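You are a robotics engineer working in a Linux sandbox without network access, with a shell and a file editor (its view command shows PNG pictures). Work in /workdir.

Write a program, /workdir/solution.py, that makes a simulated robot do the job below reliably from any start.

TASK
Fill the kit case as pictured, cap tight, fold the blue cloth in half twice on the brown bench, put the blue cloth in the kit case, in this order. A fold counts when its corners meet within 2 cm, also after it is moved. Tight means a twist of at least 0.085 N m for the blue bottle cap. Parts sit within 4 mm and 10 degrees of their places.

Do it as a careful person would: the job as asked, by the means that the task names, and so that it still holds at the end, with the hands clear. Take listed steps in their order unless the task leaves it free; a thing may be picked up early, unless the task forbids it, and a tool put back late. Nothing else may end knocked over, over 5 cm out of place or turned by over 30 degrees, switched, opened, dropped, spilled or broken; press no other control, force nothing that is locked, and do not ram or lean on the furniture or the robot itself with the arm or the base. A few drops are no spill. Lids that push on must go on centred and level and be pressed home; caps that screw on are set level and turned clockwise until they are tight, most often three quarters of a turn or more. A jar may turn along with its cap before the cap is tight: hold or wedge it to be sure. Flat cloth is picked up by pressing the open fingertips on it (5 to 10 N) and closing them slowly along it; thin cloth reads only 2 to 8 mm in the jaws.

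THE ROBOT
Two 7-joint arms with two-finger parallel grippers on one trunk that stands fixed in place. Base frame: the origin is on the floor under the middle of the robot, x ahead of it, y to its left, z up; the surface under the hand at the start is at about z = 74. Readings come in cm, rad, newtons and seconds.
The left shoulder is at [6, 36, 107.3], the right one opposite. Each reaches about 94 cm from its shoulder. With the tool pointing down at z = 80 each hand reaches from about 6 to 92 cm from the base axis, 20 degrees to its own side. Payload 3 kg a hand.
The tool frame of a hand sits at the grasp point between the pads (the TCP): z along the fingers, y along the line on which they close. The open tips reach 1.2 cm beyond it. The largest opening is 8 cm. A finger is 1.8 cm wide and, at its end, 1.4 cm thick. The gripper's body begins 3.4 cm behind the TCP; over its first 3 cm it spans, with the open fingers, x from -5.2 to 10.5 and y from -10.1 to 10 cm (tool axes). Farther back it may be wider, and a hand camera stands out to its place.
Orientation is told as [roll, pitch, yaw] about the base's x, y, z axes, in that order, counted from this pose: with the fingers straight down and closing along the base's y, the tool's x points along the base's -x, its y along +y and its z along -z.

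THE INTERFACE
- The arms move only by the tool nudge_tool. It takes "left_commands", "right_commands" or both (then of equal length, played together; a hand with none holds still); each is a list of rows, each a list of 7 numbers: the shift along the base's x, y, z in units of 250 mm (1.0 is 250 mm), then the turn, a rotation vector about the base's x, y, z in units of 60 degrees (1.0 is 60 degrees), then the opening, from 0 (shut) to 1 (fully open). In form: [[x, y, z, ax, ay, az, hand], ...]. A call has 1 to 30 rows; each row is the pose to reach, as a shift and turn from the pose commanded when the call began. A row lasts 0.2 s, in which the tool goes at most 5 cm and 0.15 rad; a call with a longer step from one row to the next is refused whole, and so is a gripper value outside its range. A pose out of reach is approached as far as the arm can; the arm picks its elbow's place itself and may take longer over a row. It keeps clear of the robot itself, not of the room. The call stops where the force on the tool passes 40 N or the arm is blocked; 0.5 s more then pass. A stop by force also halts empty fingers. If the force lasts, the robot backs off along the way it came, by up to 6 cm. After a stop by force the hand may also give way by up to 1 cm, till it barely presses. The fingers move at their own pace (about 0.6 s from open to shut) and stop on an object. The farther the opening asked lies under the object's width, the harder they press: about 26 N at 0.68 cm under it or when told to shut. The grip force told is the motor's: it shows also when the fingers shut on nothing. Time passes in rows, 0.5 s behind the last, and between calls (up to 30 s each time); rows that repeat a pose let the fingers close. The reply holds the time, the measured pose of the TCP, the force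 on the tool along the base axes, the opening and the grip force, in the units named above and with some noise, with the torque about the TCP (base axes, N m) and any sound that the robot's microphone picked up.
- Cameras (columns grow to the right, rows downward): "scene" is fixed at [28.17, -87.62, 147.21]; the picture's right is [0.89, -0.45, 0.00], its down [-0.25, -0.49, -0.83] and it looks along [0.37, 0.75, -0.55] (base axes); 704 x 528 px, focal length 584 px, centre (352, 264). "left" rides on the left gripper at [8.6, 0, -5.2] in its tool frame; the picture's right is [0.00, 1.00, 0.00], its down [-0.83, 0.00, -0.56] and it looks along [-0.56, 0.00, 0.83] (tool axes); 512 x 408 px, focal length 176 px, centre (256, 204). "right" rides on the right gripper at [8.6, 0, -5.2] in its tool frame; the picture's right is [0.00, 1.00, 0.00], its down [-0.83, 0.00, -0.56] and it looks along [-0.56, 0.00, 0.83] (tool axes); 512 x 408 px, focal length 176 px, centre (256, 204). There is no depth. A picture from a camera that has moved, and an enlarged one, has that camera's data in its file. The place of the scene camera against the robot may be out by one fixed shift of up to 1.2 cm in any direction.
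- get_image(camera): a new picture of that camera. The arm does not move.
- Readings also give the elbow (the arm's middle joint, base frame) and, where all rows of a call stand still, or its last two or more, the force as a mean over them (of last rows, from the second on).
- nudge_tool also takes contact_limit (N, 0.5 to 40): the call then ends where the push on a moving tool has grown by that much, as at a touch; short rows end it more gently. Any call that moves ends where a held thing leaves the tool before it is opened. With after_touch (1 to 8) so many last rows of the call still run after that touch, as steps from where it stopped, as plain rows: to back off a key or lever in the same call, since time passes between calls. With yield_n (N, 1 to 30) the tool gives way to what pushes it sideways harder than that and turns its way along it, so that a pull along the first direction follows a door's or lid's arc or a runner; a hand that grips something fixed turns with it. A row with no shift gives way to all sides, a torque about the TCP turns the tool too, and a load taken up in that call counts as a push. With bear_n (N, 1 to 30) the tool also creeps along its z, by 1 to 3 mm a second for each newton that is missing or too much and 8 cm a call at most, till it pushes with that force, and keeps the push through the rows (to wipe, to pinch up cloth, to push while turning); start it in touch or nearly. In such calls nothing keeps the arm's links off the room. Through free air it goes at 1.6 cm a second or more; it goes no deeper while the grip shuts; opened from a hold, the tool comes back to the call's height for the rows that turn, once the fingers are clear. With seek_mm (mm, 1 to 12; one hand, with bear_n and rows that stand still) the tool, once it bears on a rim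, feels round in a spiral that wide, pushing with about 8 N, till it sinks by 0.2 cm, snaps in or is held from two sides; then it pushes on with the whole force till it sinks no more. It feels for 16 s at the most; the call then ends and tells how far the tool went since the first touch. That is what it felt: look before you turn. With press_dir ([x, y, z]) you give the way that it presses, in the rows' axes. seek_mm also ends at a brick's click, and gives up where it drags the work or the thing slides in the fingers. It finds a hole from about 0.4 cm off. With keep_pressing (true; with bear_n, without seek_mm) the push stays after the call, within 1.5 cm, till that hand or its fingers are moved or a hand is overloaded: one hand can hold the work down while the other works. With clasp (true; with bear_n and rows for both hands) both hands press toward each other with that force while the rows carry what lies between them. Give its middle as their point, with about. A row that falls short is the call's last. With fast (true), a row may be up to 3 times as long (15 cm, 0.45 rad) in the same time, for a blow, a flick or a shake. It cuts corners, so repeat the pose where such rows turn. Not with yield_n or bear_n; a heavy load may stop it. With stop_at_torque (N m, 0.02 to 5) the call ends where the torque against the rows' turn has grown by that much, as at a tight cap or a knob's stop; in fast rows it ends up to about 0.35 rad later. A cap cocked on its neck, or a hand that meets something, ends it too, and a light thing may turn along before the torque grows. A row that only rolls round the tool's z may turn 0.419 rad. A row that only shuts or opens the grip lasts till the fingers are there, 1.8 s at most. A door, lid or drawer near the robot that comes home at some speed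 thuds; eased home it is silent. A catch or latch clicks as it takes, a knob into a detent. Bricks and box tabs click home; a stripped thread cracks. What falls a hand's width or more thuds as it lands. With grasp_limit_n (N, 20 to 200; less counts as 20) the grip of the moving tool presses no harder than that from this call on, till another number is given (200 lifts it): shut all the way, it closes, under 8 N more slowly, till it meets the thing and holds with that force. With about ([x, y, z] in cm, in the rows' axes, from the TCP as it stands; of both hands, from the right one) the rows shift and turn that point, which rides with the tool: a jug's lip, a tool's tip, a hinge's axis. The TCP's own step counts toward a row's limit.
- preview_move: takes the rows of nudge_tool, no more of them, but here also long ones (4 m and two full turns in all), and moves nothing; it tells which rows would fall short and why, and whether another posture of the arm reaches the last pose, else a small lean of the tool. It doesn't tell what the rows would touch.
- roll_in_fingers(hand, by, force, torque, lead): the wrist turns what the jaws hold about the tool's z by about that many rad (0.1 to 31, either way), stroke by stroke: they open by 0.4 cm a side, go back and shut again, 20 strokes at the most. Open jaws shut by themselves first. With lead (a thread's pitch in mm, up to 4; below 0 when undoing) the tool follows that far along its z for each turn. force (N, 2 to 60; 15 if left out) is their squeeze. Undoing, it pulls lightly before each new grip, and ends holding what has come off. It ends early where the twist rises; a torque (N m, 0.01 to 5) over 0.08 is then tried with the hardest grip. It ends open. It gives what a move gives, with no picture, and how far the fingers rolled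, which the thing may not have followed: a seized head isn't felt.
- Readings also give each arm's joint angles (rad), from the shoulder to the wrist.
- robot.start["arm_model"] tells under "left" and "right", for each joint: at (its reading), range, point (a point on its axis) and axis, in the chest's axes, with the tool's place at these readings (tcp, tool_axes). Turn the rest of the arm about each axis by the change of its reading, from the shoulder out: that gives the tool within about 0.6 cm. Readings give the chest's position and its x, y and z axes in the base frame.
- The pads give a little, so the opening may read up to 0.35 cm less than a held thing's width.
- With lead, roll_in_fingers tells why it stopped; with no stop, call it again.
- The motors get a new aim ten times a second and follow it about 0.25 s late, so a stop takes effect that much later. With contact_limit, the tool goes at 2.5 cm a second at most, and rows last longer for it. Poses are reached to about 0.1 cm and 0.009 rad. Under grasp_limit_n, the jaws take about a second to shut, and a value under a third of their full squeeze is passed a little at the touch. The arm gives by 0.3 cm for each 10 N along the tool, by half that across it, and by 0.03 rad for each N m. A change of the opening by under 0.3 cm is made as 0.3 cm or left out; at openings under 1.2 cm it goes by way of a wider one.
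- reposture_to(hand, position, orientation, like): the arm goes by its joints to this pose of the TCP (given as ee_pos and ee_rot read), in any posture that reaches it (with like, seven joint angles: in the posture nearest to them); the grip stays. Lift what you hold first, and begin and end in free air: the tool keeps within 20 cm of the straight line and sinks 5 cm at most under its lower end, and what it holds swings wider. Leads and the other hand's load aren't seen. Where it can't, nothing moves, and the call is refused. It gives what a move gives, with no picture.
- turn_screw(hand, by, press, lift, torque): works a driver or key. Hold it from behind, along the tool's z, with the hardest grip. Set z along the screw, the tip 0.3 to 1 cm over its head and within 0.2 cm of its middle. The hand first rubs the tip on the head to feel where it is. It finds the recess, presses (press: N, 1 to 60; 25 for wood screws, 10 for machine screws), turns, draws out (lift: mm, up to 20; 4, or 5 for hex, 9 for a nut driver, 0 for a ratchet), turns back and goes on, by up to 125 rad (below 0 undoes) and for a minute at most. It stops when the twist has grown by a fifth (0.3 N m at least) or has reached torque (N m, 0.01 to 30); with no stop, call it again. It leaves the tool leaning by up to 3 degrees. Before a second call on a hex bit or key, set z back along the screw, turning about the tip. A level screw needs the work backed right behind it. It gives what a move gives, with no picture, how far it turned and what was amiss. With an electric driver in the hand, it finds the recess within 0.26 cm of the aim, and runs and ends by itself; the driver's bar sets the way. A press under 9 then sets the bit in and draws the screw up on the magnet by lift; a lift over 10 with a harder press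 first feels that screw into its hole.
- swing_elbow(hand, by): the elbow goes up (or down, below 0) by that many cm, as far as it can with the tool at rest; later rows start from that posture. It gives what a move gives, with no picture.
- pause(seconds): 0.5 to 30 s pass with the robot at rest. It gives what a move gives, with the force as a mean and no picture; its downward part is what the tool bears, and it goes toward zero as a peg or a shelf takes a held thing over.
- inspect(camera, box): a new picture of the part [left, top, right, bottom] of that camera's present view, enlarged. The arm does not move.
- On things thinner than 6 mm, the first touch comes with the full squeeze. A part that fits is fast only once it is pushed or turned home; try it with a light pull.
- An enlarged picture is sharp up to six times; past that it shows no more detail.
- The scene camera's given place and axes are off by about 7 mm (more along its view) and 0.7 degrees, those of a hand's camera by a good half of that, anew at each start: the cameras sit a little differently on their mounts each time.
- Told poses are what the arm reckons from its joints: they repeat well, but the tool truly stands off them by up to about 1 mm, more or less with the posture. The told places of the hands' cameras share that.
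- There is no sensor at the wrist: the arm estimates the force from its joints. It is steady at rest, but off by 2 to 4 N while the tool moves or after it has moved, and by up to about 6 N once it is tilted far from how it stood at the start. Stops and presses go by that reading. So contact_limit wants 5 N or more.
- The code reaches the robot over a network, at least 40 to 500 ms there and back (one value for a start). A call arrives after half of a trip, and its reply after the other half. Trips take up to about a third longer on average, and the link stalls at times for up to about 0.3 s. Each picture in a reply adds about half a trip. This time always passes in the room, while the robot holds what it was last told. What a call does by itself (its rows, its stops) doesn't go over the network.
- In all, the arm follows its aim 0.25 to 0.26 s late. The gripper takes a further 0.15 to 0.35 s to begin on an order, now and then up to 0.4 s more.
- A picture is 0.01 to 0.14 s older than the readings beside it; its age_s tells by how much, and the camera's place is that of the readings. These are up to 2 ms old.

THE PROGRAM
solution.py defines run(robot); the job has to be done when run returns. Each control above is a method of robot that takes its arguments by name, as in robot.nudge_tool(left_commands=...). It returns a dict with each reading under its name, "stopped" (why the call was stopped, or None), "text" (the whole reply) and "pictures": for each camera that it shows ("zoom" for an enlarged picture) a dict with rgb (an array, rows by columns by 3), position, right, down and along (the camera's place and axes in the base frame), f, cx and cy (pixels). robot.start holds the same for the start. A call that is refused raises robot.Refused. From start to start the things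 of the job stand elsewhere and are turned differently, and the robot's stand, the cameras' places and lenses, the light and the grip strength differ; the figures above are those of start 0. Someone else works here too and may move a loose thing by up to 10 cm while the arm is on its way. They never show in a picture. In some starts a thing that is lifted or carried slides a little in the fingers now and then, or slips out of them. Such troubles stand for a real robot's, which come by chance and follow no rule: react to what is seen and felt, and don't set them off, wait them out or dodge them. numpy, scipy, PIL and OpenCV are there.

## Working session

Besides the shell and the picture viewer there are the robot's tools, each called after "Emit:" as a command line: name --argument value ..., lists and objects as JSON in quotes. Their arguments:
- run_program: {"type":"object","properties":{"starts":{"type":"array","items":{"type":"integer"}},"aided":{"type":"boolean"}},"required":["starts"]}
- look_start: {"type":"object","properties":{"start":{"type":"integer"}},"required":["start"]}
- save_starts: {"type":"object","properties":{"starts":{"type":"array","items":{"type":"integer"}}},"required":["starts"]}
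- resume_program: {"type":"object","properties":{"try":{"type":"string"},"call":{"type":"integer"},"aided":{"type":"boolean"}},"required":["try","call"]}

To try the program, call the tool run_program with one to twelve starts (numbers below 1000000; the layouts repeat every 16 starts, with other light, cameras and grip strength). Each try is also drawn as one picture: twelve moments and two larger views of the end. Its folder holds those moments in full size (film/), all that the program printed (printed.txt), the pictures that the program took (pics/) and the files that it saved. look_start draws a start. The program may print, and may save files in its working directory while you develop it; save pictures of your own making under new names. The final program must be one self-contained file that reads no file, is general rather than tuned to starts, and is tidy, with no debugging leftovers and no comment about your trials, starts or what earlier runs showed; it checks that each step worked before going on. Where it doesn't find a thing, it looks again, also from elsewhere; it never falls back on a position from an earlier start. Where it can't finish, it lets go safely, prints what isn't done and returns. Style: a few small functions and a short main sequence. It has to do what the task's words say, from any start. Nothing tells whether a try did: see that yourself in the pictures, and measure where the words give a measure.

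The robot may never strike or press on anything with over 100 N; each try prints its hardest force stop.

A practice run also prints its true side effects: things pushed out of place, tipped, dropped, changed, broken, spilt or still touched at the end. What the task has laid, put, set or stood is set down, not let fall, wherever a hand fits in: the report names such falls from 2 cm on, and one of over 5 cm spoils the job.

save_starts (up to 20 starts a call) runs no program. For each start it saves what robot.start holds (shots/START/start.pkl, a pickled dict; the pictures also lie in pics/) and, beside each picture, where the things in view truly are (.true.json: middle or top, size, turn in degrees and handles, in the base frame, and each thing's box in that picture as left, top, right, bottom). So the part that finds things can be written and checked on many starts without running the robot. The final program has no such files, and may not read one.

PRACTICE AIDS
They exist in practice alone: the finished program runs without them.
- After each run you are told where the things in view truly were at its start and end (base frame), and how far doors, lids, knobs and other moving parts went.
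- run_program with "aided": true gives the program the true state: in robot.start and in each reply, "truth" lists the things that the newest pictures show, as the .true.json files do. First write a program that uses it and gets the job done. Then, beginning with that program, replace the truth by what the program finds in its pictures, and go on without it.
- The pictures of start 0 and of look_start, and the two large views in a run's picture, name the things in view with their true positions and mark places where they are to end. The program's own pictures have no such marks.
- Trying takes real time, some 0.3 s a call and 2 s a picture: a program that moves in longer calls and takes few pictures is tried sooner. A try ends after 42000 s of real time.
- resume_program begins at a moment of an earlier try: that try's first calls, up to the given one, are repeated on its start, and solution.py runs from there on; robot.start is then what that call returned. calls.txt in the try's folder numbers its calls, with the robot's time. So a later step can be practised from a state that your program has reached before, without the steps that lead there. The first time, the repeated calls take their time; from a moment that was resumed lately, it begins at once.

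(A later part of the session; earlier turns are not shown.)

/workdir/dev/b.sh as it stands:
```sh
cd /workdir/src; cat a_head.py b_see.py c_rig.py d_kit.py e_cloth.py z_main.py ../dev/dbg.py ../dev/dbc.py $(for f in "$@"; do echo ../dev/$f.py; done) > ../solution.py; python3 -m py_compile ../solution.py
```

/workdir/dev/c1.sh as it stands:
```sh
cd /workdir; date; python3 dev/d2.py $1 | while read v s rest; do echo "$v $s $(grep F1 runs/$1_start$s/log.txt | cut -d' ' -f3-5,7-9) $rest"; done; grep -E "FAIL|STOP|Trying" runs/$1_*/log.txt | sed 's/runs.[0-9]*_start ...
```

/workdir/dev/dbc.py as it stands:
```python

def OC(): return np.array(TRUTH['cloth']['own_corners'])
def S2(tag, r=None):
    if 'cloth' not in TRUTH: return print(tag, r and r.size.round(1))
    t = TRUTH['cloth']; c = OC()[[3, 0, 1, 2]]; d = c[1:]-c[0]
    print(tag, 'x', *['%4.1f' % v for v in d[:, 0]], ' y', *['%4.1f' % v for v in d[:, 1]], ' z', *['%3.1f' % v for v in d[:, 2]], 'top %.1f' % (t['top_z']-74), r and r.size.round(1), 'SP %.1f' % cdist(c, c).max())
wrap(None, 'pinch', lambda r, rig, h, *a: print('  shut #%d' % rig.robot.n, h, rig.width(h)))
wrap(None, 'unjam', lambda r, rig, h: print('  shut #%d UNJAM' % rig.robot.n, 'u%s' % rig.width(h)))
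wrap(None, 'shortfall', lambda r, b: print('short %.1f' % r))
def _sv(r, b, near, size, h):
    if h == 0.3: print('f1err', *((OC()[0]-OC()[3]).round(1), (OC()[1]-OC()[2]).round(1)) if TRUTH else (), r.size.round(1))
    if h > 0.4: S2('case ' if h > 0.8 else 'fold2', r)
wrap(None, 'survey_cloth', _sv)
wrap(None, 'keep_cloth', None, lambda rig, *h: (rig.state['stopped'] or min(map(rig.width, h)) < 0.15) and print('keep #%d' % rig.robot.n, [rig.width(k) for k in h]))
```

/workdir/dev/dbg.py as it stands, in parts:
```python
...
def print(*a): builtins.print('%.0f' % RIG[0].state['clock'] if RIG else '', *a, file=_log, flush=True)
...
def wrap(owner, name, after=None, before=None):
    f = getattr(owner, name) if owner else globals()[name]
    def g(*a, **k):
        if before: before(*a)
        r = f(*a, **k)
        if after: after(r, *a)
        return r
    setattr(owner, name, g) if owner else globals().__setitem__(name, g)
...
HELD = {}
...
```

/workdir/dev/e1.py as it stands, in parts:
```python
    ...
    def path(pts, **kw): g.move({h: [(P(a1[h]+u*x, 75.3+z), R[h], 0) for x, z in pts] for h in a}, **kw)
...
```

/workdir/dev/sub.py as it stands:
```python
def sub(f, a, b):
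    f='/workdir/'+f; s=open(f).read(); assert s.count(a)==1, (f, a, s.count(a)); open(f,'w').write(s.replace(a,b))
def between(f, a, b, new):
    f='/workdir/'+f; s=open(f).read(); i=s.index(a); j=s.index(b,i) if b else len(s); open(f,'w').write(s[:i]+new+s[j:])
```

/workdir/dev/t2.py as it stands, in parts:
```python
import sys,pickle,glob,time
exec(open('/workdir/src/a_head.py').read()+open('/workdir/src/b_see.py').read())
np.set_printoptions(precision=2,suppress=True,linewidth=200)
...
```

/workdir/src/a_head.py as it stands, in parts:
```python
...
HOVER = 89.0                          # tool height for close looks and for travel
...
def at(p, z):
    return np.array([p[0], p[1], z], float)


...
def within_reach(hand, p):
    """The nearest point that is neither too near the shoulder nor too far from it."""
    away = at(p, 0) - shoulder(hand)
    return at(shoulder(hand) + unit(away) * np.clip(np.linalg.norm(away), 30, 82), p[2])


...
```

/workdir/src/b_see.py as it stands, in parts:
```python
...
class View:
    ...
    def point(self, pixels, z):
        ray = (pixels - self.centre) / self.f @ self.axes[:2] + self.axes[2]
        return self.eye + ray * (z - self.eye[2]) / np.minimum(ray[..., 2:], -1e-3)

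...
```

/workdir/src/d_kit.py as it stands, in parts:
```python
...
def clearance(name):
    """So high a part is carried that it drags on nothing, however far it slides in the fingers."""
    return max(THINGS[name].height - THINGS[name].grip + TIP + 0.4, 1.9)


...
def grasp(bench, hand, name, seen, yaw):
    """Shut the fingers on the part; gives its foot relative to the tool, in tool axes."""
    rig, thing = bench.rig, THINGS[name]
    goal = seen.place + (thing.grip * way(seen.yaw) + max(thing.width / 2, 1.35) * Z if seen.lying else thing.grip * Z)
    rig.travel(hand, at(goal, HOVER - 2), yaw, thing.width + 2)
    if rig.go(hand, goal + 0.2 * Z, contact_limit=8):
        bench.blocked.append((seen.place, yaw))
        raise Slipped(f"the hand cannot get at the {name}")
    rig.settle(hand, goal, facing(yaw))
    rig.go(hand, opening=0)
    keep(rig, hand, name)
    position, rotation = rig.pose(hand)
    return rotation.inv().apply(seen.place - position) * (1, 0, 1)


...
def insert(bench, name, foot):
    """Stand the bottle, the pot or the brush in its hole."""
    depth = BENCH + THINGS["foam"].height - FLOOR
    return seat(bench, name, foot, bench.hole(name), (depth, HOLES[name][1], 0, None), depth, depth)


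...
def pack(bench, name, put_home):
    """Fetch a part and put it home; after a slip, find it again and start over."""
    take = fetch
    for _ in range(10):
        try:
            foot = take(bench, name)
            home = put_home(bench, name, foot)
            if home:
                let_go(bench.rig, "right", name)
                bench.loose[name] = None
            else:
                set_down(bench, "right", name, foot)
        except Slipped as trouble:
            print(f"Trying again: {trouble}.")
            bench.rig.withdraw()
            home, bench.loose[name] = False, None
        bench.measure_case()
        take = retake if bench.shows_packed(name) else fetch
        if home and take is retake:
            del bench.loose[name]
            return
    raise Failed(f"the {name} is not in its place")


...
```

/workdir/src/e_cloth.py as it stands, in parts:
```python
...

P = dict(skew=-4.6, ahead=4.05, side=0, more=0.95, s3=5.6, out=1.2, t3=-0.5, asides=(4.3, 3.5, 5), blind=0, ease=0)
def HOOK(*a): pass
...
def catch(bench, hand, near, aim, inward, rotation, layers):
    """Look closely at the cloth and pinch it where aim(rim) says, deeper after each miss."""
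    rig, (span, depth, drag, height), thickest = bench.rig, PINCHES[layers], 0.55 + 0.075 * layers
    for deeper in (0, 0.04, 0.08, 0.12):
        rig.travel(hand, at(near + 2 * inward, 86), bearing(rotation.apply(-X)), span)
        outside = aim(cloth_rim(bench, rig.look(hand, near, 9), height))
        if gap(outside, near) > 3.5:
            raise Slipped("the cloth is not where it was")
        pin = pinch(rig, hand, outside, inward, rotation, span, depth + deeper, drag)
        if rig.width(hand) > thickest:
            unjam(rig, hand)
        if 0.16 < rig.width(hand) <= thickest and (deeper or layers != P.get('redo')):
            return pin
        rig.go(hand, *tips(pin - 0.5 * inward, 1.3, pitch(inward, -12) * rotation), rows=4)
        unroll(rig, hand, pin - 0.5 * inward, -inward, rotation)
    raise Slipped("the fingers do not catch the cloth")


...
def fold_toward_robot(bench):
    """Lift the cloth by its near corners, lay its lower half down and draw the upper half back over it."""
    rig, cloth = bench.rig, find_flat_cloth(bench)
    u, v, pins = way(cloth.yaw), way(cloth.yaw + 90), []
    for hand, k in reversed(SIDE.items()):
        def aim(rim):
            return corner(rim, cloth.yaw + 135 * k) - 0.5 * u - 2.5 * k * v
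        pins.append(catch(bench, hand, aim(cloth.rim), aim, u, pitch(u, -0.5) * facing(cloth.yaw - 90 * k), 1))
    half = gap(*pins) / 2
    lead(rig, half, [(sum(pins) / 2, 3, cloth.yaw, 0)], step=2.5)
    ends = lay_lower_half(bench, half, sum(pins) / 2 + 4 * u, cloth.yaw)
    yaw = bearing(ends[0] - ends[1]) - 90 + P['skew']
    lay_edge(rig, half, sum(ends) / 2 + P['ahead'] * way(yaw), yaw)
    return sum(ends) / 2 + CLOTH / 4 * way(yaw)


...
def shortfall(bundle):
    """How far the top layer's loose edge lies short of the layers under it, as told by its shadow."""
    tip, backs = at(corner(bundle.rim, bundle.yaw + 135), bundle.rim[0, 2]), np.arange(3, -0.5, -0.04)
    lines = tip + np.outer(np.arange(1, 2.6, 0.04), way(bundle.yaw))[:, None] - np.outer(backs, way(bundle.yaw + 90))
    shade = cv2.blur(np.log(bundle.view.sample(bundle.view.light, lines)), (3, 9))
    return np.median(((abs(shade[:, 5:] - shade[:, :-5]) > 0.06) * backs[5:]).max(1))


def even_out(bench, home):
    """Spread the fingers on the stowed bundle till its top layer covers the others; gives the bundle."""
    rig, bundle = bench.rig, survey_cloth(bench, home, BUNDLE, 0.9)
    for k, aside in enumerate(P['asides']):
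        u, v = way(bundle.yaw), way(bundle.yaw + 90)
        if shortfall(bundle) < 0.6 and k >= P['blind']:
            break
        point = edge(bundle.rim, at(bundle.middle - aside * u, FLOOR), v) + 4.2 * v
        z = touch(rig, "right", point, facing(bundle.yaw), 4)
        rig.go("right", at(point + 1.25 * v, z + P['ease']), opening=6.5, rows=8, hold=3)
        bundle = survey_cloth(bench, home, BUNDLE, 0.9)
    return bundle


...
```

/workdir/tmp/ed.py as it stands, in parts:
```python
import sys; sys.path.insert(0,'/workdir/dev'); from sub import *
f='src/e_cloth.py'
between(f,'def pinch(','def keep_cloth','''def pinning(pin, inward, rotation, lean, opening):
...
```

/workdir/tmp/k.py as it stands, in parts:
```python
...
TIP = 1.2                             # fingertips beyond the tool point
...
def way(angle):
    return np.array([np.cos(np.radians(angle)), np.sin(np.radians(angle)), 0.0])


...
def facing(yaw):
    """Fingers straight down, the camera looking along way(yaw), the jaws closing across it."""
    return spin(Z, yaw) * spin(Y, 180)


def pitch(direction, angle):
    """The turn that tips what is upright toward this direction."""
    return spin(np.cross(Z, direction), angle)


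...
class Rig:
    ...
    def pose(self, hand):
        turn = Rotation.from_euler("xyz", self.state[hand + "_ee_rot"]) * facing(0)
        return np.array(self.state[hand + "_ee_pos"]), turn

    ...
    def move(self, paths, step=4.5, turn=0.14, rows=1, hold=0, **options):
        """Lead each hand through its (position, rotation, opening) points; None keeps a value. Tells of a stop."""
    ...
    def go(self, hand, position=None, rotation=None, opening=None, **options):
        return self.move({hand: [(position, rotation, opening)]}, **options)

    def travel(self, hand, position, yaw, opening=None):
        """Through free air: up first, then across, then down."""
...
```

```bash
cd /workdir; grep ' T ' runs/160*/log.txt | sed 's/runs.160_start//; s/.log.txt:[0-9]* T//; s/0\././g'
```

```text
10 r 1.8 z.27 f-0 m.18 w.00 | .9 z.23 f-1 m.05 w.00 | -.0 z.18 f0 m.00 w.00 | -.5 z.17 f0 m-.04 w.21 | -1.2 z.15 f-0 m-.03 w.66
10 l 1.3 z.24 f-1 m.14 w.00 | .6 z.19 f0 m.15 w.00 | .0 z.16 f0 m.21 w.00 | -.6 z.15 f0 m-.05 w.22 | -1.2 z.10 f-1 m.26 w.19
12 r 1.5 z.26 f5 m-.22 w.00 | .8 z.23 f2 m-.07 w.00 | .2 z.19 f0 m-.06 w.00 | -.3 z.17 f3 m-.21 w.11 | -1.3 z.14 f2 m.14 w.22
12 l 1.4 z.26 f0 m.09 w.00 | .5 z.18 f1 m-.07 w.00 | .0 z.15 f2 m.01 w.00 | -.4 z.14 f0 m-.07 w.00 | -1.1 z.11 f1 m.14 w.23
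17 r 1.3 z.30 f3 m-.32 w.00 | .8 z.26 f1 m-.19 w.00 | -.1 z.21 f1 m-.28 w.07 | -.4 z.22 f0 m-.22 w.23 | -1.1 z.17 f1 m-.17 w.23
17 l 1.4 z.21 f1 m-.33 w.00 | .9 z.20 f2 m-.05 w.00 | .1 z.15 f1 m.09 w.07 | -.4 z.13 f0 m-.20 w.23 | -1.2 z.11 f1 m-.08 w.20
21 r 1.3 z.25 f0 m-.26 w.00 | .7 z.21 f-3 m-.15 w.00 | .3 z.17 f-1 m-.18 w.00 | -.6 z.12 f-2 m-.22 w.23 | -.9 z.12 f-2 m-.16 w.23
21 l 1.4 z.25 f0 m.28 w.00 | .9 z.23 f1 m.48 w.00 | .2 z.20 f-0 m.48 w.00 | -.9 z.13 f2 m.28 w.23 | -1.1 z.13 f-0 m.50 w.23
29 r 1.5 z.27 f1 m.04 w.00 | .6 z.20 f1 m-.07 w.00 | .2 z.21 f2 m-.15 w.00 | -.6 z.16 f2 m-.17 w.22 | -1.4 z.14 f1 m.13 w.22
29 l 1.5 z.26 f1 m-.11 w.00 | .6 z.21 f-0 m-.04 w.00 | .2 z.17 f0 m.09 w.04 | -.5 z.15 f1 m.04 w.22 | -1.4 z.12 f-0 m.08 w.22
44 r 1.4 z.25 f1 m.07 w.00 | .4 z.19 f2 m.16 w.00 | .0 z.17 f3 m-.07 w.07 | -.7 z.14 f0 m.20 w.21 | -.9 z.10 f1 m-.05 w.21
44 l 1.5 z.27 f-1 m.22 w.00 | .6 z.21 f1 m.07 w.00 | -.1 z.16 f0 m-.13 w.00 | -.6 z.14 f1 m.08 w.23 | -1.1 z.10 f0 m.13 w.23
```

```bash
cd /workdir; python3 - <<'E'
import sys; sys.path.insert(0,'dev')
from sub import *
f='src/e_cloth.py'
sub(f,'pitch(u, -0.5)','pitch(u, -1)')
sub(f,'blind=0, ease=0','blind=0, ease=0.06, slant=10')
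sub(f,'''        u, v = way(bundle.yaw), way(bundle.yaw + 90)
        if shortfall(bundle) < 0.6''','''        yaw = bundle.yaw - P['slant']
        u, v = way(yaw), way(yaw + 90)
        if shortfall(bundle) < 0.5''')
sub(f,'point, facing(bundle.yaw), 4)','point, facing(yaw), 4)')
sub(f,'asides=(4.3, 3.5, 5)','asides=(4, 3.2, 4.6)')
E
cat >> dev/dbc.py <<'E'
def _tl(r, rig, h, point, rot, o):
    R = rig.pose(h)[1]; HELD['t'] = 't%.1f/%.2f' % (abs(np.degrees(np.arcsin(R.apply(Y)[2]))), r - point[2] - TIP)
wrap(None, 'touch', _tl)
E
sed -i "s/print('  shut #%d' % rig.robot.n, h, rig.width(h)))/print('  shut #%d' % rig.robot.n, h, HELD['t'] + '=%s' % rig.width(h)))/" dev/dbc.py; grep -E "pot|reach" runs/151_start295/log.txt | cut -c1-190 | head -24
```

```text
302 locate #189 right pot [-0.05  0.02] 88 
313 Trying again: the pot is not in the fingers.
321   NOT PACKED pot [34.5, 40.6, 76.1] tilt 0 yaw 38.0
333 locate #206 left pot [-0.05  0.01] 29 
346 Trying again: the pot is not in the fingers.
359   NOT PACKED pot [35.0, 39.2, 76.1] tilt 0 yaw 35.0
369 locate #225 left pot [0.01 0.06] 26 
371   #227 left hand out of reach, approached as far as the arm can: row 2 (row 2: joint 4 at its end (1 is at the shoulder); short by 2.9 cm and 0.0 rad)
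374 Trying again: the hand cannot get at the pot.
385   NOT PACKED pot [35.0, 39.2, 76.1] tilt 0 yaw 35.0
395 locate #239 left pot [0.   0.05] -3 
397   #241 left hand out of reach, approached as far as the arm can: row 2 (row 2: joint 4 at its end (1 is at the shoulder); short by 2.9 cm and 0.0 rad)
400 Trying again: the hand cannot get at the pot.
411   NOT PACKED pot [35.0, 39.2, 76.1] tilt 0 yaw 35.0
422 locate #253 left pot [0.01 0.03] 56 
423   #255 left hand out of reach, approached as far as the arm can: row 2 (row 2: joint 4 at its end (1 is at the shoulder); short by 2.9 cm and 0.0 rad)
426 Trying again: the hand cannot get at the pot.
439   NOT PACKED pot [35.0, 39.2, 76.1] tilt 0 yaw 35.0
449 locate #267 left pot [-0.03  0.04] -33 
452   #269 left hand out of reach, approached as far as the arm can: row 2 (row 2: joint 4 at its end (1 is at the shoulder); short by 2.9 cm and 0.0 rad)
455 Trying again: the hand cannot get at the pot.
466   NOT PACKED pot [35.0, 39.2, 76.1] tilt 0 yaw 35.0
478 locate #281 left pot [-0.    0.06] 86 
480   #283 left hand out of reach, approached as far as the arm can: row 2 (row 2: joint 4 at its end (1 is at the shoulder); short by 2.9 cm and 0.0 rad)
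```

```bash
cd /workdir; grep -E "pot|reach" runs/151_start295/log.txt | cut -c1-150 | sed -n 25,40p; cat > dev/r.py <<'E'

def run(robot):
    s = robot.start; p = np.array(s['left_ee_pos']); print(p, s['left_ee_rot'], s['left_joint angles'], s['left_elbow'])
    for d in ((0, 0, -4), (0, 0, -6), (0, 0, -8.8), (0, 0, -12), (1, 0, -8.8), (2, 0, -8.8), (3, 0, -8.8), (-2, 0, -8.8)):
        print(d, robot.preview_move(left_commands=[[*(np.array(d) / 25), 0, 0, 0, 0.7]])['text'][:230].replace('\n', ' '))
    r = robot.nudge_tool(left_commands=[[0, 0, -4.4 / 25, 0, 0, 0, .74], [0, 0, -8.75 / 25, 0, 0, 0, .74]], contact_limit=8); print(r['text'][:900])
E
sh dev/b.sh r
```

```text
483 Trying again: the hand cannot get at the pot.
494   NOT PACKED pot [35.0, 39.2, 76.1] tilt 0 yaw 35.0
505 locate #295 left pot [0.02 0.05] -63 
507   #297 left hand out of reach, approached as far as the arm can: row 2 (row 2: joint 4 at its end (1 is at the shoulder); short by 2.9 cm and 0.0 
510 Trying again: the hand cannot get at the pot.
520   NOT PACKED pot [35.0, 39.2, 76.1] tilt 0 yaw 35.0
533 locate #309 left pot [-0.07  0.06] 116 
554   HOLD #321 pot [-0.08  0.07  0.3 ] 1.0 true [0.14 0.01 0.  ] 0
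575 locate #329 right pot [-0.04  0.  ] 78 
589 Trying again: the pot is not in the fingers.
602   NOT PACKED pot [37.7, 14.1, 76.2] tilt 0 yaw -81.0
619 locate #351 right pot [-0.02  0.07] 77 
648   seat pot True 1 [78.58] [ 0.08 -0.09] 0.53
```

Emit:
resume_program --try "151_start295" --call 226

```text
start 295: the program ran to its end; ended at 376 s after 9 calls; force stops 0; side effects: none; picture: runs/161_start295/film.png
truly, at the start (base frame, cm): silver dip bottle middle [37.9, 48.3, 77.6], turned 138.0 degrees; red polish pot middle [33.7, 35.4, 76.1], turned 39.0 degrees; round brush middle [58.9, 23.6, 79.2], turned 81.0 degrees; blue bottle cap middle [48.4, 21.5, 74.8], turned -63.0 degrees; white pot lid middle [31.5, 24.8, 74.5], turned -101.0 degrees; blue cloth middle [36.0, 3.5, 74.0], its own corners [[19.7, 18.6, 74.1], [20.9, -11.6, 74.1], [51.3, -11.0, 74.1], [50.1, 19.2, 74.1]], 100% lying open; brown bench top [54.0, 3.0, 74.0], turned -90.0 degrees; kit case top [36.0, -27.0, 74.4], turned -90.0 degrees; care kit leaflet middle [76.8, -5.4, 87.3], turned -91.0 degrees; kit case middle [39.0, -27.0, 75.5], turned -90.0 degrees; brush block middle [58.9, 23.6, 75.2], turned -99.0 degrees
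truly, at the end (base frame, cm): silver dip bottle middle [49.6, -20.5, 78.0], turned 74.0 degrees; red polish pot middle [35.0, 39.2, 76.1], turned 35.0 degrees; round brush middle [58.9, 23.6, 79.2], turned 81.0 degrees; blue bottle cap middle [49.6, -20.5, 81.0], turned 107.0 degrees; white pot lid middle [31.5, 24.8, 74.5], turned -101.0 degrees; blue cloth middle [36.0, 3.5, 74.0], its own corners [[19.7, 18.6, 74.1], [20.9, -11.6, 74.1], [51.3, -11.0, 74.1], [50.1, 19.2, 74.1]], 100% lying open; brown bench top [54.0, 3.0, 74.0], turned -90.0 degrees; kit case top [36.1, -27.0, 74.4], turned -90.0 degrees; brush block middle [58.9, 23.6, 75.2], turned -99.0 degrees; kit case middle [39.1, -27.0, 75.5], turned -90.0 degrees
```

```bash
cd /workdir; cat runs/161*/log.txt; tail -3 runs/161*/printed.txt
```

```text
 [34.98 39.29 87.07] [0.004, -0.002, 0.464] [0.501, -0.41, -0.824, 3.028, -0.674, 0.496, 0.796] [2.32, 44.91, 138.49]
 (0, 0, -4) every row is in reach
 (0, 0, -6) every row is in reach
 (0, 0, -8.8) left hand would fall short: row 1 (row 1: joint 4 at its end (1 is at the shoulder); short by 2.9 cm and 0.0 rad; another posture of the arm reaches the last pose)
 (0, 0, -12) left hand would fall short: row 1 (row 1: joint 4 at its end (1 is at the shoulder); short by 5.9 cm and 0.0 rad; another posture of the arm reaches the last pose)
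 (1, 0, -8.8) left hand would fall short: row 1 (row 1: joint 4 at its end (1 is at the shoulder); short by 2.9 cm and 0.0 rad; another posture of the arm reaches the last pose)
 (2, 0, -8.8) every row is in reach
 (3, 0, -8.8) every row is in reach
 (-2, 0, -8.8) left hand would fall short: row 1 (row 1: the arm would meet the robot's body; short by 4.2 cm and 0.0 rad; another posture of the arm reaches the last pose)
 clock: 375.6
left_ee_pos: [34.99, 39.22, 81.15]
left_ee_rot: [0.0, 0.002, 0.462]
left_contact_force: [-0.4, 1.1, 0.1]
left_moment: [-0.05, -0.11, -0.04]
left_width: 5.91
left_finger_force: 0.0
left_joint angles: [1.089, -0.042, -1.3, 3.033, -0.314, 0.127, 0.562]
left_elbow: [13.49, 38.91, 138.98]
left hand out of reach, approached as far as the arm can: row 2 (row 2: joint 4 at its end (1 is at the shoulder); short by 2.9 cm and 0.0 rad)
right_ee_pos: [44.0, -58.97, 99.99]
right_ee_rot: [0.002, 0.0, -0.002]
right_contact_force: [0.5, -0.9, 0.3]
right_moment: [0.16, 0.07, 0.11]
right_width: 8.0
right_finger_force: 0.0
right_joint angles: [-0.478, -0.213, -0.065, 2.506, -0.017, 0.848, -0.529]
right_elbow: [6.9, -37.1, 139.9]
left joints allow a turn about the tool's z of: [0.873, -1.396]
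chest position: [0.01, -0.02, 107.29]
chest axes: [[1.0, -0.0001, 0.0], [0.0001, 1.0, 0.0001], [0.0, -0
```

```bash
cd /workdir; python3 - <<'E'
import sys; sys.path.insert(0,'dev')
from sub import *
sub('src/a_head.py','np.linalg.norm(away), 30, 82)','np.linalg.norm(away), 32, 82)')
f='src/d_kit.py'
sub(f,'''    rig.travel(hand, at(goal, HOVER - 2), yaw, thing.width + 2)
    if rig.go(hand, goal + 0.2 * Z, contact_limit=8):
''','''    rig.travel(hand, within_reach(hand, at(goal, HOVER - 2)), yaw, thing.width + 2)
    if rig.move({hand: [(goal + above * Z, None, None) for above in (clearance(name) + 0.7, 0.2)]}, contact_limit=8):
''')
sub(f,'''    take = fetch
    for _ in range(10):''','''    take = fetch
    for _ in range(14):''')
sub('src/e_cloth.py','rig.travel(hand, at(near + 2 * inward, 86),','rig.travel(hand, within_reach(hand, at(near + 2 * inward, 86)),')
E
sh dev/b.sh u full; cat > dev/f.sh <<'E'
cd /workdir; sh dev/c1.sh $1 | grep -v Trying | sed 's/=0\./=./g; s/\/0\././g'; sh dev/k.sh $1 'SEAT|LYING|NONE|tight|Stopped|reach|Trying|CAL' 100 | sed 's/Trying again: the \(.*\) is not in the fingers./slip:\1/; s/=0\./=./g; s/\/0\././g' | awk '/^==/{printf "\n"; n=split($0,a," "); for(i=2;i<=n;i++){if(a[i]=="shut"){printf "%s %s ",a[i+1],a[i+2]; break}; if(a[i]!="seats")printf "%s ",a[i]}; next}{printf "; %s",$0}' | sed 's/  */ /g'; grep -l Traceback runs/$1_*/printed.txt
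E
```

```text
(no output)
```

Emit:
run_program --starts '[298,299,300,301,302,303,306,307,309,310,311,312]' --aided true

```text
start 298: the program ran to its end; ended at 698 s after 402 calls; force stops 0; side effects: none; picture: runs/162_start298/film.png
truly, at the start (base frame, cm): silver dip bottle middle [39.0, 36.8, 77.6], turned -144.0 degrees; red polish pot middle [48.9, 32.5, 76.1], turned -74.0 degrees; round brush middle [51.5, 39.3, 79.2], turned 96.0 degrees; blue bottle cap middle [42.9, 53.5, 74.8], turned 52.0 degrees; white pot lid middle [35.7, 28.7, 74.5], turned -115.0 degrees; blue cloth middle [53.0, 6.7, 74.0], its own corners [[36.9, 22.0, 74.1], [37.7, -8.2, 74.1], [68.1, -8.0, 74.1], [67.3, 22.2, 74.1]], 100% lying open; brown bench top [64.0, 8.0, 74.0], turned -90.0 degrees; kit case top [46.0, -22.0, 74.4], turned -90.0 degrees; brush block middle [51.5, 39.3, 75.2], turned -84.0 degrees; kit case middle [49.0, -22.0, 75.5], turned -90.0 degrees; care kit leaflet middle [82.1, 19.6, 87.3], turned -103.0 degrees
truly, at the end (base frame, cm): silver dip bottle middle [59.7, -15.3, 78.0], turned 166.0 degrees; red polish pot middle [59.7, -22.5, 76.5], turned -106.0 degrees; round brush middle [59.6, -28.9, 79.1], turned 84.0 degrees; blue bottle cap middle [59.7, -15.3, 81.0], turned -173.0 degrees; white pot lid middle [59.7, -22.5, 78.5], turned -112.0 degrees; blue cloth middle [46.2, -22.3, 75.1], its own corners [[38.7, -15.9, 74.6], [39.0, -15.8, 75.1], [39.0, -15.7, 75.3], [39.2, -15.8, 74.6]], 24% lying open; brown bench top [64.0, 8.0, 74.0], turned -90.0 degrees; kit case top [46.1, -21.9, 74.4], turned -90.0 degrees; kit case middle [49.1, -21.9, 75.5], turned -90.0 degrees; brush block middle [51.5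, 39.3, 75.2], turned -84.0 degrees

start 299: the program ran to its end; ended at 664 s after 339 calls; force stops 0; side effects: none; picture: runs/162_start299/film.png
truly, at the start (base frame, cm): silver dip bottle middle [41.9, 29.3, 77.6], turned -95.0 degrees; red polish pot middle [34.4, 24.6, 76.1], turned -80.0 degrees; round brush middle [64.6, 17.8, 79.2], turned 72.0 degrees; blue bottle cap middle [47.8, 33.0, 74.8], turned 84.0 degrees; white pot lid middle [54.4, 28.5, 74.5], turned -67.0 degrees; blue cloth middle [46.6, -3.7, 74.0], its own corners [[29.9, 10.9, 74.1], [32.0, -19.3, 74.1], [62.3, -17.7, 74.1], [60.2, 12.5, 74.1]], 100% lying open; brown bench top [59.0, -2.0, 74.0], turned -90.0 degrees; kit case top [41.0, -32.0, 74.4], turned -90.0 degrees; care kit leaflet middle [78.3, -10.9, 87.3], turned -97.0 degrees; brush block middle [64.6, 17.8, 75.2], turned -108.0 degrees; kit case middle [44.0, -32.0, 75.5], turned -90.0 degrees
truly, at the end (base frame, cm): silver dip bottle middle [54.6, -25.4, 78.0], turned -131.0 degrees; red polish pot middle [54.4, -32.6, 76.5], turned -73.0 degrees; round brush middle [54.4, -39.0, 79.1], turned 65.0 degrees; blue bottle cap middle [54.6, -25.4, 81.0], turned -62.0 degrees; white pot lid middle [54.4, -32.6, 78.5], turned -55.0 degrees; blue cloth middle [40.8, -32.7, 75.0], its own corners [[33.2, -26.5, 74.6], [33.0, -26.6, 75.3], [33.3, -26.4, 75.3], [33.3, -26.6, 74.5]], 24% lying open; brown bench top [59.0, -2.0, 74.0], turned -90.0 degrees; kit case top [41.0, -32.0, 74.4], turned -90.0 degrees; kit case middle [44.0, -32.0, 75.5], turned -90.0 degrees; care kit leaflet middle [78.3, -10.9, 87.3], turned -97.0 degrees

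start 300: the program ran to its end; ended at 751 s after 400 calls; force stops 0; side effects: none; picture: runs/162_start300/film.png
truly, at the start (base frame, cm): silver dip bottle middle [64.6, 27.9, 77.6], turned -18.0 degrees; red polish pot middle [48.7, 21.5, 76.1], turned 161.0 degrees; round brush middle [70.7, 20.5, 79.2], turned 67.0 degrees; blue bottle cap middle [58.5, 32.6, 74.8], turned -101.0 degrees; white pot lid middle [44.9, 28.4, 74.5], turned -148.0 degrees; blue cloth middle [49.7, -7.0, 74.0], its own corners [[31.3, 5.4, 74.1], [37.2, -24.3, 74.1], [67.1, -18.9, 74.1], [61.2, 10.8, 74.1]], 100% lying open; brown bench top [64.0, -7.0, 74.0], turned -90.0 degrees; kit case top [46.0, -37.0, 74.4], turned -90.0 degrees; brush block middle [70.7, 20.5, 75.2], turned -113.0 degrees; kit case middle [49.0, -37.0, 75.5], turned -90.0 degrees; care kit leaflet middle [84.4, -12.3, 87.3], turned -87.0 degrees
truly, at the end (base frame, cm): silver dip bottle middle [59.7, -30.5, 78.0], turned -55.0 degrees; red polish pot middle [59.6, -37.8, 76.5], turned 177.0 degrees; round brush middle [59.5, -44.2, 79.1], turned 64.0 degrees; blue bottle cap middle [59.7, -30.5, 81.0], turned 53.0 degrees; white pot lid middle [59.6, -37.8, 78.5], turned -137.0 degrees; blue cloth middle [46.0, -37.4, 75.1], its own corners [[38.3, -31.3, 74.6], [38.8, -31.3, 75.1], [38.6, -30.9, 75.2], [38.4, -31.2, 74.5]], 23% lying open; brown bench top [64.0, -7.0, 74.0], turned -90.0 degrees; kit case top [46.1, -37.1, 74.4], turned -90.0 degrees; kit case middle [49.1, -37.1, 75.5], turned -90.0 degrees; care kit leaflet middle [84.4, -12.3, 87.3], turned -87.0 degrees

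start 301: the program ran to its end; ended at 859 s after 436 calls; force stops 0; side effects: none; picture: runs/162_start301/film.png
truly, at the start (base frame, cm): silver dip bottle middle [49.0, 33.3, 77.6], turned 43.0 degrees; red polish pot middle [53.9, 23.8, 76.1], turned -135.0 degrees; round brush middle [63.9, 19.2, 79.2], turned 95.0 degrees; blue bottle cap middle [47.2, 21.2, 74.8], turned 39.0 degrees; white pot lid middle [64.6, 34.8, 74.5], turned 169.0 degrees; blue cloth middle [57.0, -3.2, 74.0], its own corners [[39.2, 10.1, 74.1], [43.6, -19.8, 74.1], [73.7, -16.0, 74.1], [69.4, 13.9, 74.1]], 100% lying open; brown bench top [69.0, -2.0, 74.0], turned -90.0 degrees; kit case top [51.0, -32.0, 74.4], turned -90.0 degrees; kit case middle [54.0, -32.0, 75.5], turned -90.0 degrees; brush block middle [63.9, 19.2, 75.2], turned -85.0 degrees; care kit leaflet middle [88.5, 1.6, 87.3], turned -79.0 degrees
truly, at the end (base frame, cm): silver dip bottle middle [64.8, -25.3, 78.0], turned -1.0 degrees; red polish pot middle [64.7, -32.3, 76.5], turned -115.0 degrees; round brush middle [64.7, -38.9, 79.1], turned 104.0 degrees; blue bottle cap middle [64.8, -25.3, 81.0], turned -121.0 degrees; white pot lid middle [64.7, -32.3, 78.5], turned 170.0 degrees; blue cloth middle [50.8, -32.0, 74.8], its own corners [[42.8, -25.3, 74.8], [44.0, -24.8, 75.1], [44.5, -25.4, 75.4], [43.3, -25.1, 74.5]], 26% lying open; brown bench top [69.0, -2.0, 74.0], turned -90.0 degrees; kit case top [51.2, -31.9, 74.4], turned -90.0 degrees; kit case middle [54.2, -31.9, 75.5], turned -90.0 degrees

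start 302: the program ran to its end; ended at 735 s after 406 calls; force stops 0; side effects: none; picture: runs/162_start302/film.png
truly, at the start (base frame, cm): silver dip bottle middle [62.8, 29.0, 77.6], turned -15.0 degrees; red polish pot middle [58.5, 36.8, 76.1], turned 176.0 degrees; round brush middle [51.1, 27.1, 79.2], turned 98.0 degrees; blue bottle cap middle [31.4, 29.9, 74.8], turned -59.0 degrees; white pot lid middle [40.1, 24.7, 74.5], turned -43.0 degrees; blue cloth middle [43.3, 0.8, 74.0], its own corners [[28.4, 17.2, 74.1], [27.0, -13.0, 74.1], [57.3, -15.0, 74.1], [58.7, 15.2, 74.1]], 100% lying open; brown bench top [54.0, -2.0, 74.0], turned -90.0 degrees; kit case top [36.0, -32.0, 74.4], turned -90.0 degrees; care kit leaflet middle [70.1, -4.0, 87.3], turned -90.0 degrees; brush block middle [51.1, 27.1, 75.2], turned -82.0 degrees; kit case middle [39.0, -32.0, 75.5], turned -90.0 degrees
truly, at the end (base frame, cm): silver dip bottle middle [49.6, -25.5, 78.0], turned -117.0 degrees; red polish pot middle [49.5, -32.7, 76.5], turned -173.0 degrees; round brush middle [51.1, 27.1, 79.2], turned 83.0 degrees; blue bottle cap middle [49.6, -25.5, 81.0], turned 99.0 degrees; white pot lid middle [40.1, 24.7, 74.5], turned -43.0 degrees; blue cloth middle [43.3, 0.8, 74.0], its own corners [[28.4, 17.2, 74.1], [27.0, -13.0, 74.1], [57.3, -15.0, 74.1], [58.7, 15.3, 74.1]], 100% lying open; brown bench top [54.0, -2.0, 74.0], turned -90.0 degrees; kit case top [36.0, -32.0, 74.4], turned -90.0 degrees; kit case middle [39.0, -32.1, 75.5], turned -90.0 degrees; brush block middle [51.1, 27.1, 75.2], turned -82.0 degrees

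start 303: the program ran to its end; ended at 758 s after 343 calls; force stops 0; side effects: none; picture: runs/162_start303/film.png
truly, at the start (base frame, cm): silver dip bottle middle [58.3, 35.1, 77.6], turned 6.0 degrees; red polish pot middle [40.8, 33.1, 76.1], turned 111.0 degrees; round brush middle [58.0, 19.9, 79.2], turned 88.0 degrees; blue bottle cap middle [33.4, 16.9, 74.8], turned -130.0 degrees; white pot lid middle [25.6, 20.6, 74.5], turned 136.0 degrees; blue cloth middle [41.8, -2.0, 74.0], its own corners [[24.9, 12.4, 74.1], [27.4, -17.7, 74.1], [57.7, -15.8, 74.1], [55.2, 14.3, 74.1]], 100% lying open; brown bench top [54.0, -2.0, 74.0], turned -90.0 degrees; kit case top [36.0, -32.0, 74.4], turned -90.0 degrees; care kit leaflet middle [73.2, -14.8, 87.3], turned -95.0 degrees; brush block middle [58.0, 19.9, 75.2], turned -92.0 degrees; kit case middle [39.0, -32.0, 75.5], turned -90.0 degrees
truly, at the end (base frame, cm): silver dip bottle middle [49.5, -25.4, 78.0], turned -48.0 degrees; red polish pot middle [49.6, -32.6, 76.5], turned 102.0 degrees; round brush middle [49.6, -38.9, 79.1], turned 75.0 degrees; blue bottle cap middle [49.5, -25.4, 81.0], turned -17.0 degrees; white pot lid middle [49.6, -32.6, 78.5], turned 136.0 degrees; blue cloth middle [36.6, -30.1, 74.9], its own corners [[30.4, -22.6, 74.6], [31.2, -21.5, 75.3], [30.3, -21.9, 75.2], [30.8, -22.7, 74.5]], 26% lying open; brown bench top [54.0, -2.0, 74.0], turned -90.0 degrees; kit case top [36.2, -32.0, 74.4], turned -90.0 degrees; kit case middle [39.2, -32.0, 75.5], turned -90.0 degrees; care kit leaflet middle [73.2, -14.8, 87.3], turned -95.0 degrees

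start 306: the program ran to its end; ended at 659 s after 391 calls; force stops 0; side effects: none; picture: runs/162_start306/film.png
truly, at the start (base frame, cm): silver dip bottle middle [42.5, 35.9, 77.6], turned 15.0 degrees; red polish pot middle [39.1, 20.5, 76.1], turned -105.0 degrees; round brush middle [58.3, 29.7, 79.2], turned 72.0 degrees; blue bottle cap middle [45.2, 17.8, 74.8], turned 147.0 degrees; white pot lid middle [51.2, 25.2, 74.5], turned -174.0 degrees; blue cloth middle [47.2, -3.1, 74.0], its own corners [[30.1, 11.1, 74.1], [33.0, -19.0, 74.1], [63.3, -16.7, 74.1], [60.4, 13.4, 74.1]], 100% lying open; brown bench top [59.0, -2.0, 74.0], turned -90.0 degrees; kit case top [41.0, -32.0, 74.4], turned -90.0 degrees; brush block middle [58.3, 29.7, 75.2], turned -108.0 degrees; care kit leaflet middle [77.1, 8.0, 87.3], turned -101.0 degrees; kit case middle [44.0, -32.0, 75.5], turned -90.0 degrees
truly, at the end (base frame, cm): silver dip bottle middle [54.7, -25.4, 78.0], turned -29.0 degrees; red polish pot middle [54.5, -32.5, 76.5], turned -91.0 degrees; round brush middle [54.5, -39.0, 79.1], turned 57.0 degrees; blue bottle cap middle [54.7, -25.4, 81.0], turned -134.0 degrees; white pot lid middle [54.5, -32.5, 78.5], turned 179.0 degrees; blue cloth middle [41.0, -32.8, 75.1], its own corners [[33.5, -25.9, 74.6], [34.1, -25.9, 75.0], [34.2, -25.7, 75.1], [33.8, -26.2, 74.5]], 24% lying open; brown bench top [59.0, -2.0, 74.0], turned -90.0 degrees; kit case top [41.1, -32.0, 74.4], turned -90.0 degrees; kit case middle [44.1, -32.0, 75.5], turned -90.0 degrees; brush block middle [58.3, 29.7, 75.2], turned -108.0 degrees

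start 307: the program ran to its end; ended at 730 s after 419 calls; force stops 0; side effects: none; picture: runs/162_start307/film.png
truly, at the start (base frame, cm): silver dip bottle middle [39.7, 26.0, 77.6], turned 147.0 degrees; red polish pot middle [69.7, 16.3, 76.2], turned 85.0 degrees; round brush middle [51.9, 34.3, 79.2], turned 119.0 degrees; blue bottle cap middle [64.9, 40.7, 74.8], turned 70.0 degrees; white pot lid middle [40.7, 39.2, 74.5], turned 68.0 degrees; blue cloth middle [57.2, 5.3, 74.0], its own corners [[40.7, 20.2, 74.1], [42.4, -10.0, 74.1], [72.7, -9.0, 74.1], [71.1, 21.2, 74.1]], 100% lying open; brown bench top [64.0, 3.0, 74.0], turned -90.0 degrees; kit case top [46.0, -27.0, 74.4], turned -90.0 degrees; brush block middle [51.9, 34.3, 75.2], turned -61.0 degrees; kit case middle [49.0, -27.0, 75.5], turned -90.0 degrees; care kit leaflet middle [83.7, -9.0, 87.3], turned -94.0 degrees
truly, at the end (base frame, cm): silver dip bottle middle [59.8, -20.5, 78.0], turned -104.0 degrees; red polish pot middle [59.7, -27.7, 76.5], turned 109.0 degrees; round brush middle [59.6, -34.1, 79.1], turned 116.0 degrees; blue bottle cap middle [59.8, -20.5, 81.0], turned -17.0 degrees; white pot lid middle [59.7, -27.7, 78.5], turned 58.0 degrees; blue cloth middle [46.2, -27.1, 75.2], its own corners [[38.4, -21.1, 74.7], [38.9, -20.9, 74.9], [38.6, -20.7, 75.0], [38.9, -21.0, 74.5]], 24% lying open; brown bench top [64.0, 3.0, 74.0], turned -90.0 degrees; kit case top [46.2, -27.1, 74.4], turned -90.0 degrees; kit case middle [49.2, -27.1, 75.5], turned -90.0 degrees; brush block middle [51.9, 34.3, 75.2], turned -61.0 degrees; care kit leaflet middle [83.7, -9.0, 87.3], turned -94.0 degrees

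start 309: the program ran to its end; ended at 709 s after 368 calls; force stops 0; side effects: none; picture: runs/162_start309/film.png
truly, at the start (base frame, cm): silver dip bottle middle [51.9, 21.5, 77.6], turned 180.0 degrees; red polish pot middle [71.7, 29.1, 76.1], turned -112.0 degrees; round brush middle [54.9, 28.1, 79.2], turned 83.0 degrees; blue bottle cap middle [68.2, 19.9, 74.8], turned -161.0 degrees; white pot lid middle [49.5, 36.3, 74.5], turned -71.0 degrees; blue cloth middle [60.0, -1.9, 74.0], its own corners [[43.7, 13.2, 74.1], [45.0, -17.1, 74.1], [75.3, -16.4, 74.1], [74.1, 13.9, 74.1]], 100% lying open; brown bench top [69.0, -2.0, 74.0], turned -90.0 degrees; kit case top [51.0, -32.0, 74.4], turned -90.0 degrees; brush block middle [54.9, 28.1, 75.2], turned -97.0 degrees; kit case middle [54.0, -32.0, 75.5], turned -90.0 degrees; care kit leaflet middle [88.3, 3.4, 87.3], turned -96.0 degrees
truly, at the end (base frame, cm): silver dip bottle middle [64.8, -25.6, 78.0], turned 159.0 degrees; red polish pot middle [64.8, -32.8, 76.5], turned -115.0 degrees; round brush middle [64.6, -39.3, 79.1], turned 80.0 degrees; blue bottle cap middle [64.8, -25.6, 81.0], turned -25.0 degrees; white pot lid middle [64.8, -32.8, 78.5], turned -50.0 degrees; blue cloth middle [50.8, -33.0, 75.0], its own corners [[43.4, -26.3, 74.7], [43.3, -26.4, 75.0], [42.6, -26.9, 75.4], [44.0, -26.2, 74.6]], 26% lying open; brown bench top [69.0, -2.0, 74.0], turned -90.0 degrees; kit case top [51.2, -32.1, 74.4], turned -90.0 degrees; kit case middle [54.2, -32.1, 75.5], turned -90.0 degrees; brush block middle [54.9, 28.1, 75.2], turned -97.0 degrees

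start 310: the program ran to its end; ended at 663 s after 330 calls; force stops 0; side effects: none; picture: runs/162_start310/film.png
truly, at the start (base frame, cm): silver dip bottle middle [42.4, 17.3, 77.6], turned 95.0 degrees; red polish pot middle [47.6, 25.9, 76.1], turned 19.0 degrees; round brush middle [65.8, 28.7, 79.2], turned 113.0 degrees; blue bottle cap middle [33.7, 19.5, 74.8], turned 112.0 degrees; white pot lid middle [74.8, 17.6, 74.5], turned -156.0 degrees; blue cloth middle [42.4, -1.1, 74.0], its own corners [[26.3, 14.2, 74.1], [27.1, -16.1, 74.1], [57.5, -15.8, 74.1], [56.7, 14.4, 74.1]], 100% lying open; brown bench top [59.0, -2.0, 74.0], turned -90.0 degrees; kit case top [41.0, -32.0, 74.4], turned -90.0 degrees; brush block middle [65.8, 28.7, 75.2], turned -67.0 degrees; care kit leaflet middle [77.3, -9.7, 87.3], turned -85.0 degrees; kit case middle [44.0, -32.0, 75.5], turned -90.0 degrees
truly, at the end (base frame, cm): silver dip bottle middle [54.7, -25.7, 78.0], turned 70.0 degrees; red polish pot middle [54.5, -32.8, 76.5], turned 33.0 degrees; round brush middle [54.6, -39.2, 79.1], turned 104.0 degrees; blue bottle cap middle [54.7, -25.7, 81.0], turned -103.0 degrees; white pot lid middle [54.5, -32.8, 78.5], turned -77.0 degrees; blue cloth middle [41.2, -32.6, 75.2], its own corners [[33.7, -26.0, 74.6], [33.9, -26.1, 75.1], [33.8, -26.3, 75.2], [34.2, -26.1, 74.5]], 24% lying open; brown bench top [59.0, -2.0, 74.0], turned -90.0 degrees; kit case top [41.1, -32.1, 74.4], turned -90.0 degrees; kit case middle [44.1, -32.1, 75.5], turned -90.0 degrees; care kit leaflet middle [77.0, -10.6, 87.3], turned -84.0 degrees; brush block middle [65.8, 28.7, 75.2], turned -67.0 degrees

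start 311: the program ran to its end; ended at 676 s after 339 calls; force stops 0; side effects: none; picture: runs/162_start311/film.png
truly, at the start (base frame, cm): silver dip bottle middle [37.9, 48.3, 77.6], turned 138.0 degrees; red polish pot middle [33.7, 35.4, 76.1], turned 39.0 degrees; round brush middle [58.9, 23.6, 79.2], turned 81.0 degrees; blue bottle cap middle [48.4, 21.5, 74.8], turned -63.0 degrees; white pot lid middle [31.5, 24.8, 74.5], turned -101.0 degrees; blue cloth middle [36.0, 3.5, 74.0], its own corners [[19.7, 18.6, 74.1], [20.9, -11.6, 74.1], [51.3, -11.0, 74.1], [50.1, 19.2, 74.1]], 100% lying open; brown bench top [54.0, 3.0, 74.0], turned -90.0 degrees; kit case top [36.0, -27.0, 74.4], turned -90.0 degrees; brush block middle [58.9, 23.6, 75.2], turned -99.0 degrees; kit case middle [39.0, -27.0, 75.5], turned -90.0 degrees; care kit leaflet middle [76.8, -5.4, 87.3], turned -91.0 degrees
truly, at the end (base frame, cm): silver dip bottle middle [49.8, -21.1, 78.0], turned 76.0 degrees; red polish pot middle [49.7, -28.3, 76.5], turned 39.0 degrees; round brush middle [49.9, -34.7, 79.1], turned 77.0 degrees; blue bottle cap middle [49.8, -21.1, 81.0], turned 108.0 degrees; white pot lid middle [49.7, -28.3, 78.5], turned -99.0 degrees; blue cloth middle [36.3, -29.1, 75.2], its own corners [[30.5, -22.8, 75.4], [29.9, -21.8, 76.4], [29.8, -21.9, 76.5], [27.9, -24.3, 74.5]], 25% lying open; brown bench top [54.0, 3.0, 74.0], turned -90.0 degrees; kit case top [36.3, -28.0, 74.4], turned -89.0 degrees; kit case middle [39.3, -27.9, 75.5], turned -89.0 degrees; care kit leaflet middle [76.8, -5.4, 87.3], turned -91.0 degrees

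start 312: the program ran to its end; ended at 882 s after 439 calls; force stops 0; side effects: none; picture: runs/162_start312/film.png
truly, at the start (base frame, cm): silver dip bottle middle [47.5, 26.4, 77.6], turned -97.0 degrees; red polish pot middle [53.3, 19.0, 76.1], turned 121.0 degrees; round brush middle [74.3, 18.1, 79.2], turned 71.0 degrees; blue bottle cap middle [42.1, 16.7, 74.8], turned 82.0 degrees; white pot lid middle [69.8, 35.3, 74.5], turned 95.0 degrees; blue cloth middle [56.9, -2.9, 74.0], its own corners [[41.0, 12.6, 74.1], [41.5, -17.7, 74.1], [71.9, -17.8, 74.1], [71.4, 12.5, 74.1]], 100% lying open; brown bench top [69.0, -2.0, 74.0], turned -90.0 degrees; kit case top [51.0, -32.0, 74.4], turned -90.0 degrees; kit case middle [54.0, -32.0, 75.5], turned -90.0 degrees; brush block middle [74.3, 18.1, 75.2], turned -109.0 degrees; care kit leaflet middle [87.7, -13.6, 87.3], turned -102.0 degrees
truly, at the end (base frame, cm): silver dip bottle middle [64.8, -25.3, 78.0], turned -119.0 degrees; red polish pot middle [64.8, -32.3, 76.5], turned 142.0 degrees; round brush middle [64.6, -38.9, 79.1], turned 74.0 degrees; blue bottle cap middle [64.8, -25.3, 81.0], turned -97.0 degrees; white pot lid middle [64.8, -32.3, 78.5], turned 90.0 degrees; blue cloth middle [51.8, -30.4, 75.0], its own corners [[45.3, -23.3, 74.6], [46.4, -21.7, 75.1], [45.3, -22.2, 75.2], [45.5, -23.3, 74.5]], 26% lying open; brown bench top [69.0, -2.0, 74.0], turned -90.0 degrees; kit case top [51.2, -31.9, 74.4], turned -90.0 degrees; kit case middle [54.2, -31.9, 75.5], turned -90.0 degrees; care kit leaflet middle [87.7, -13.6, 87.3], turned -102.0 degrees
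```

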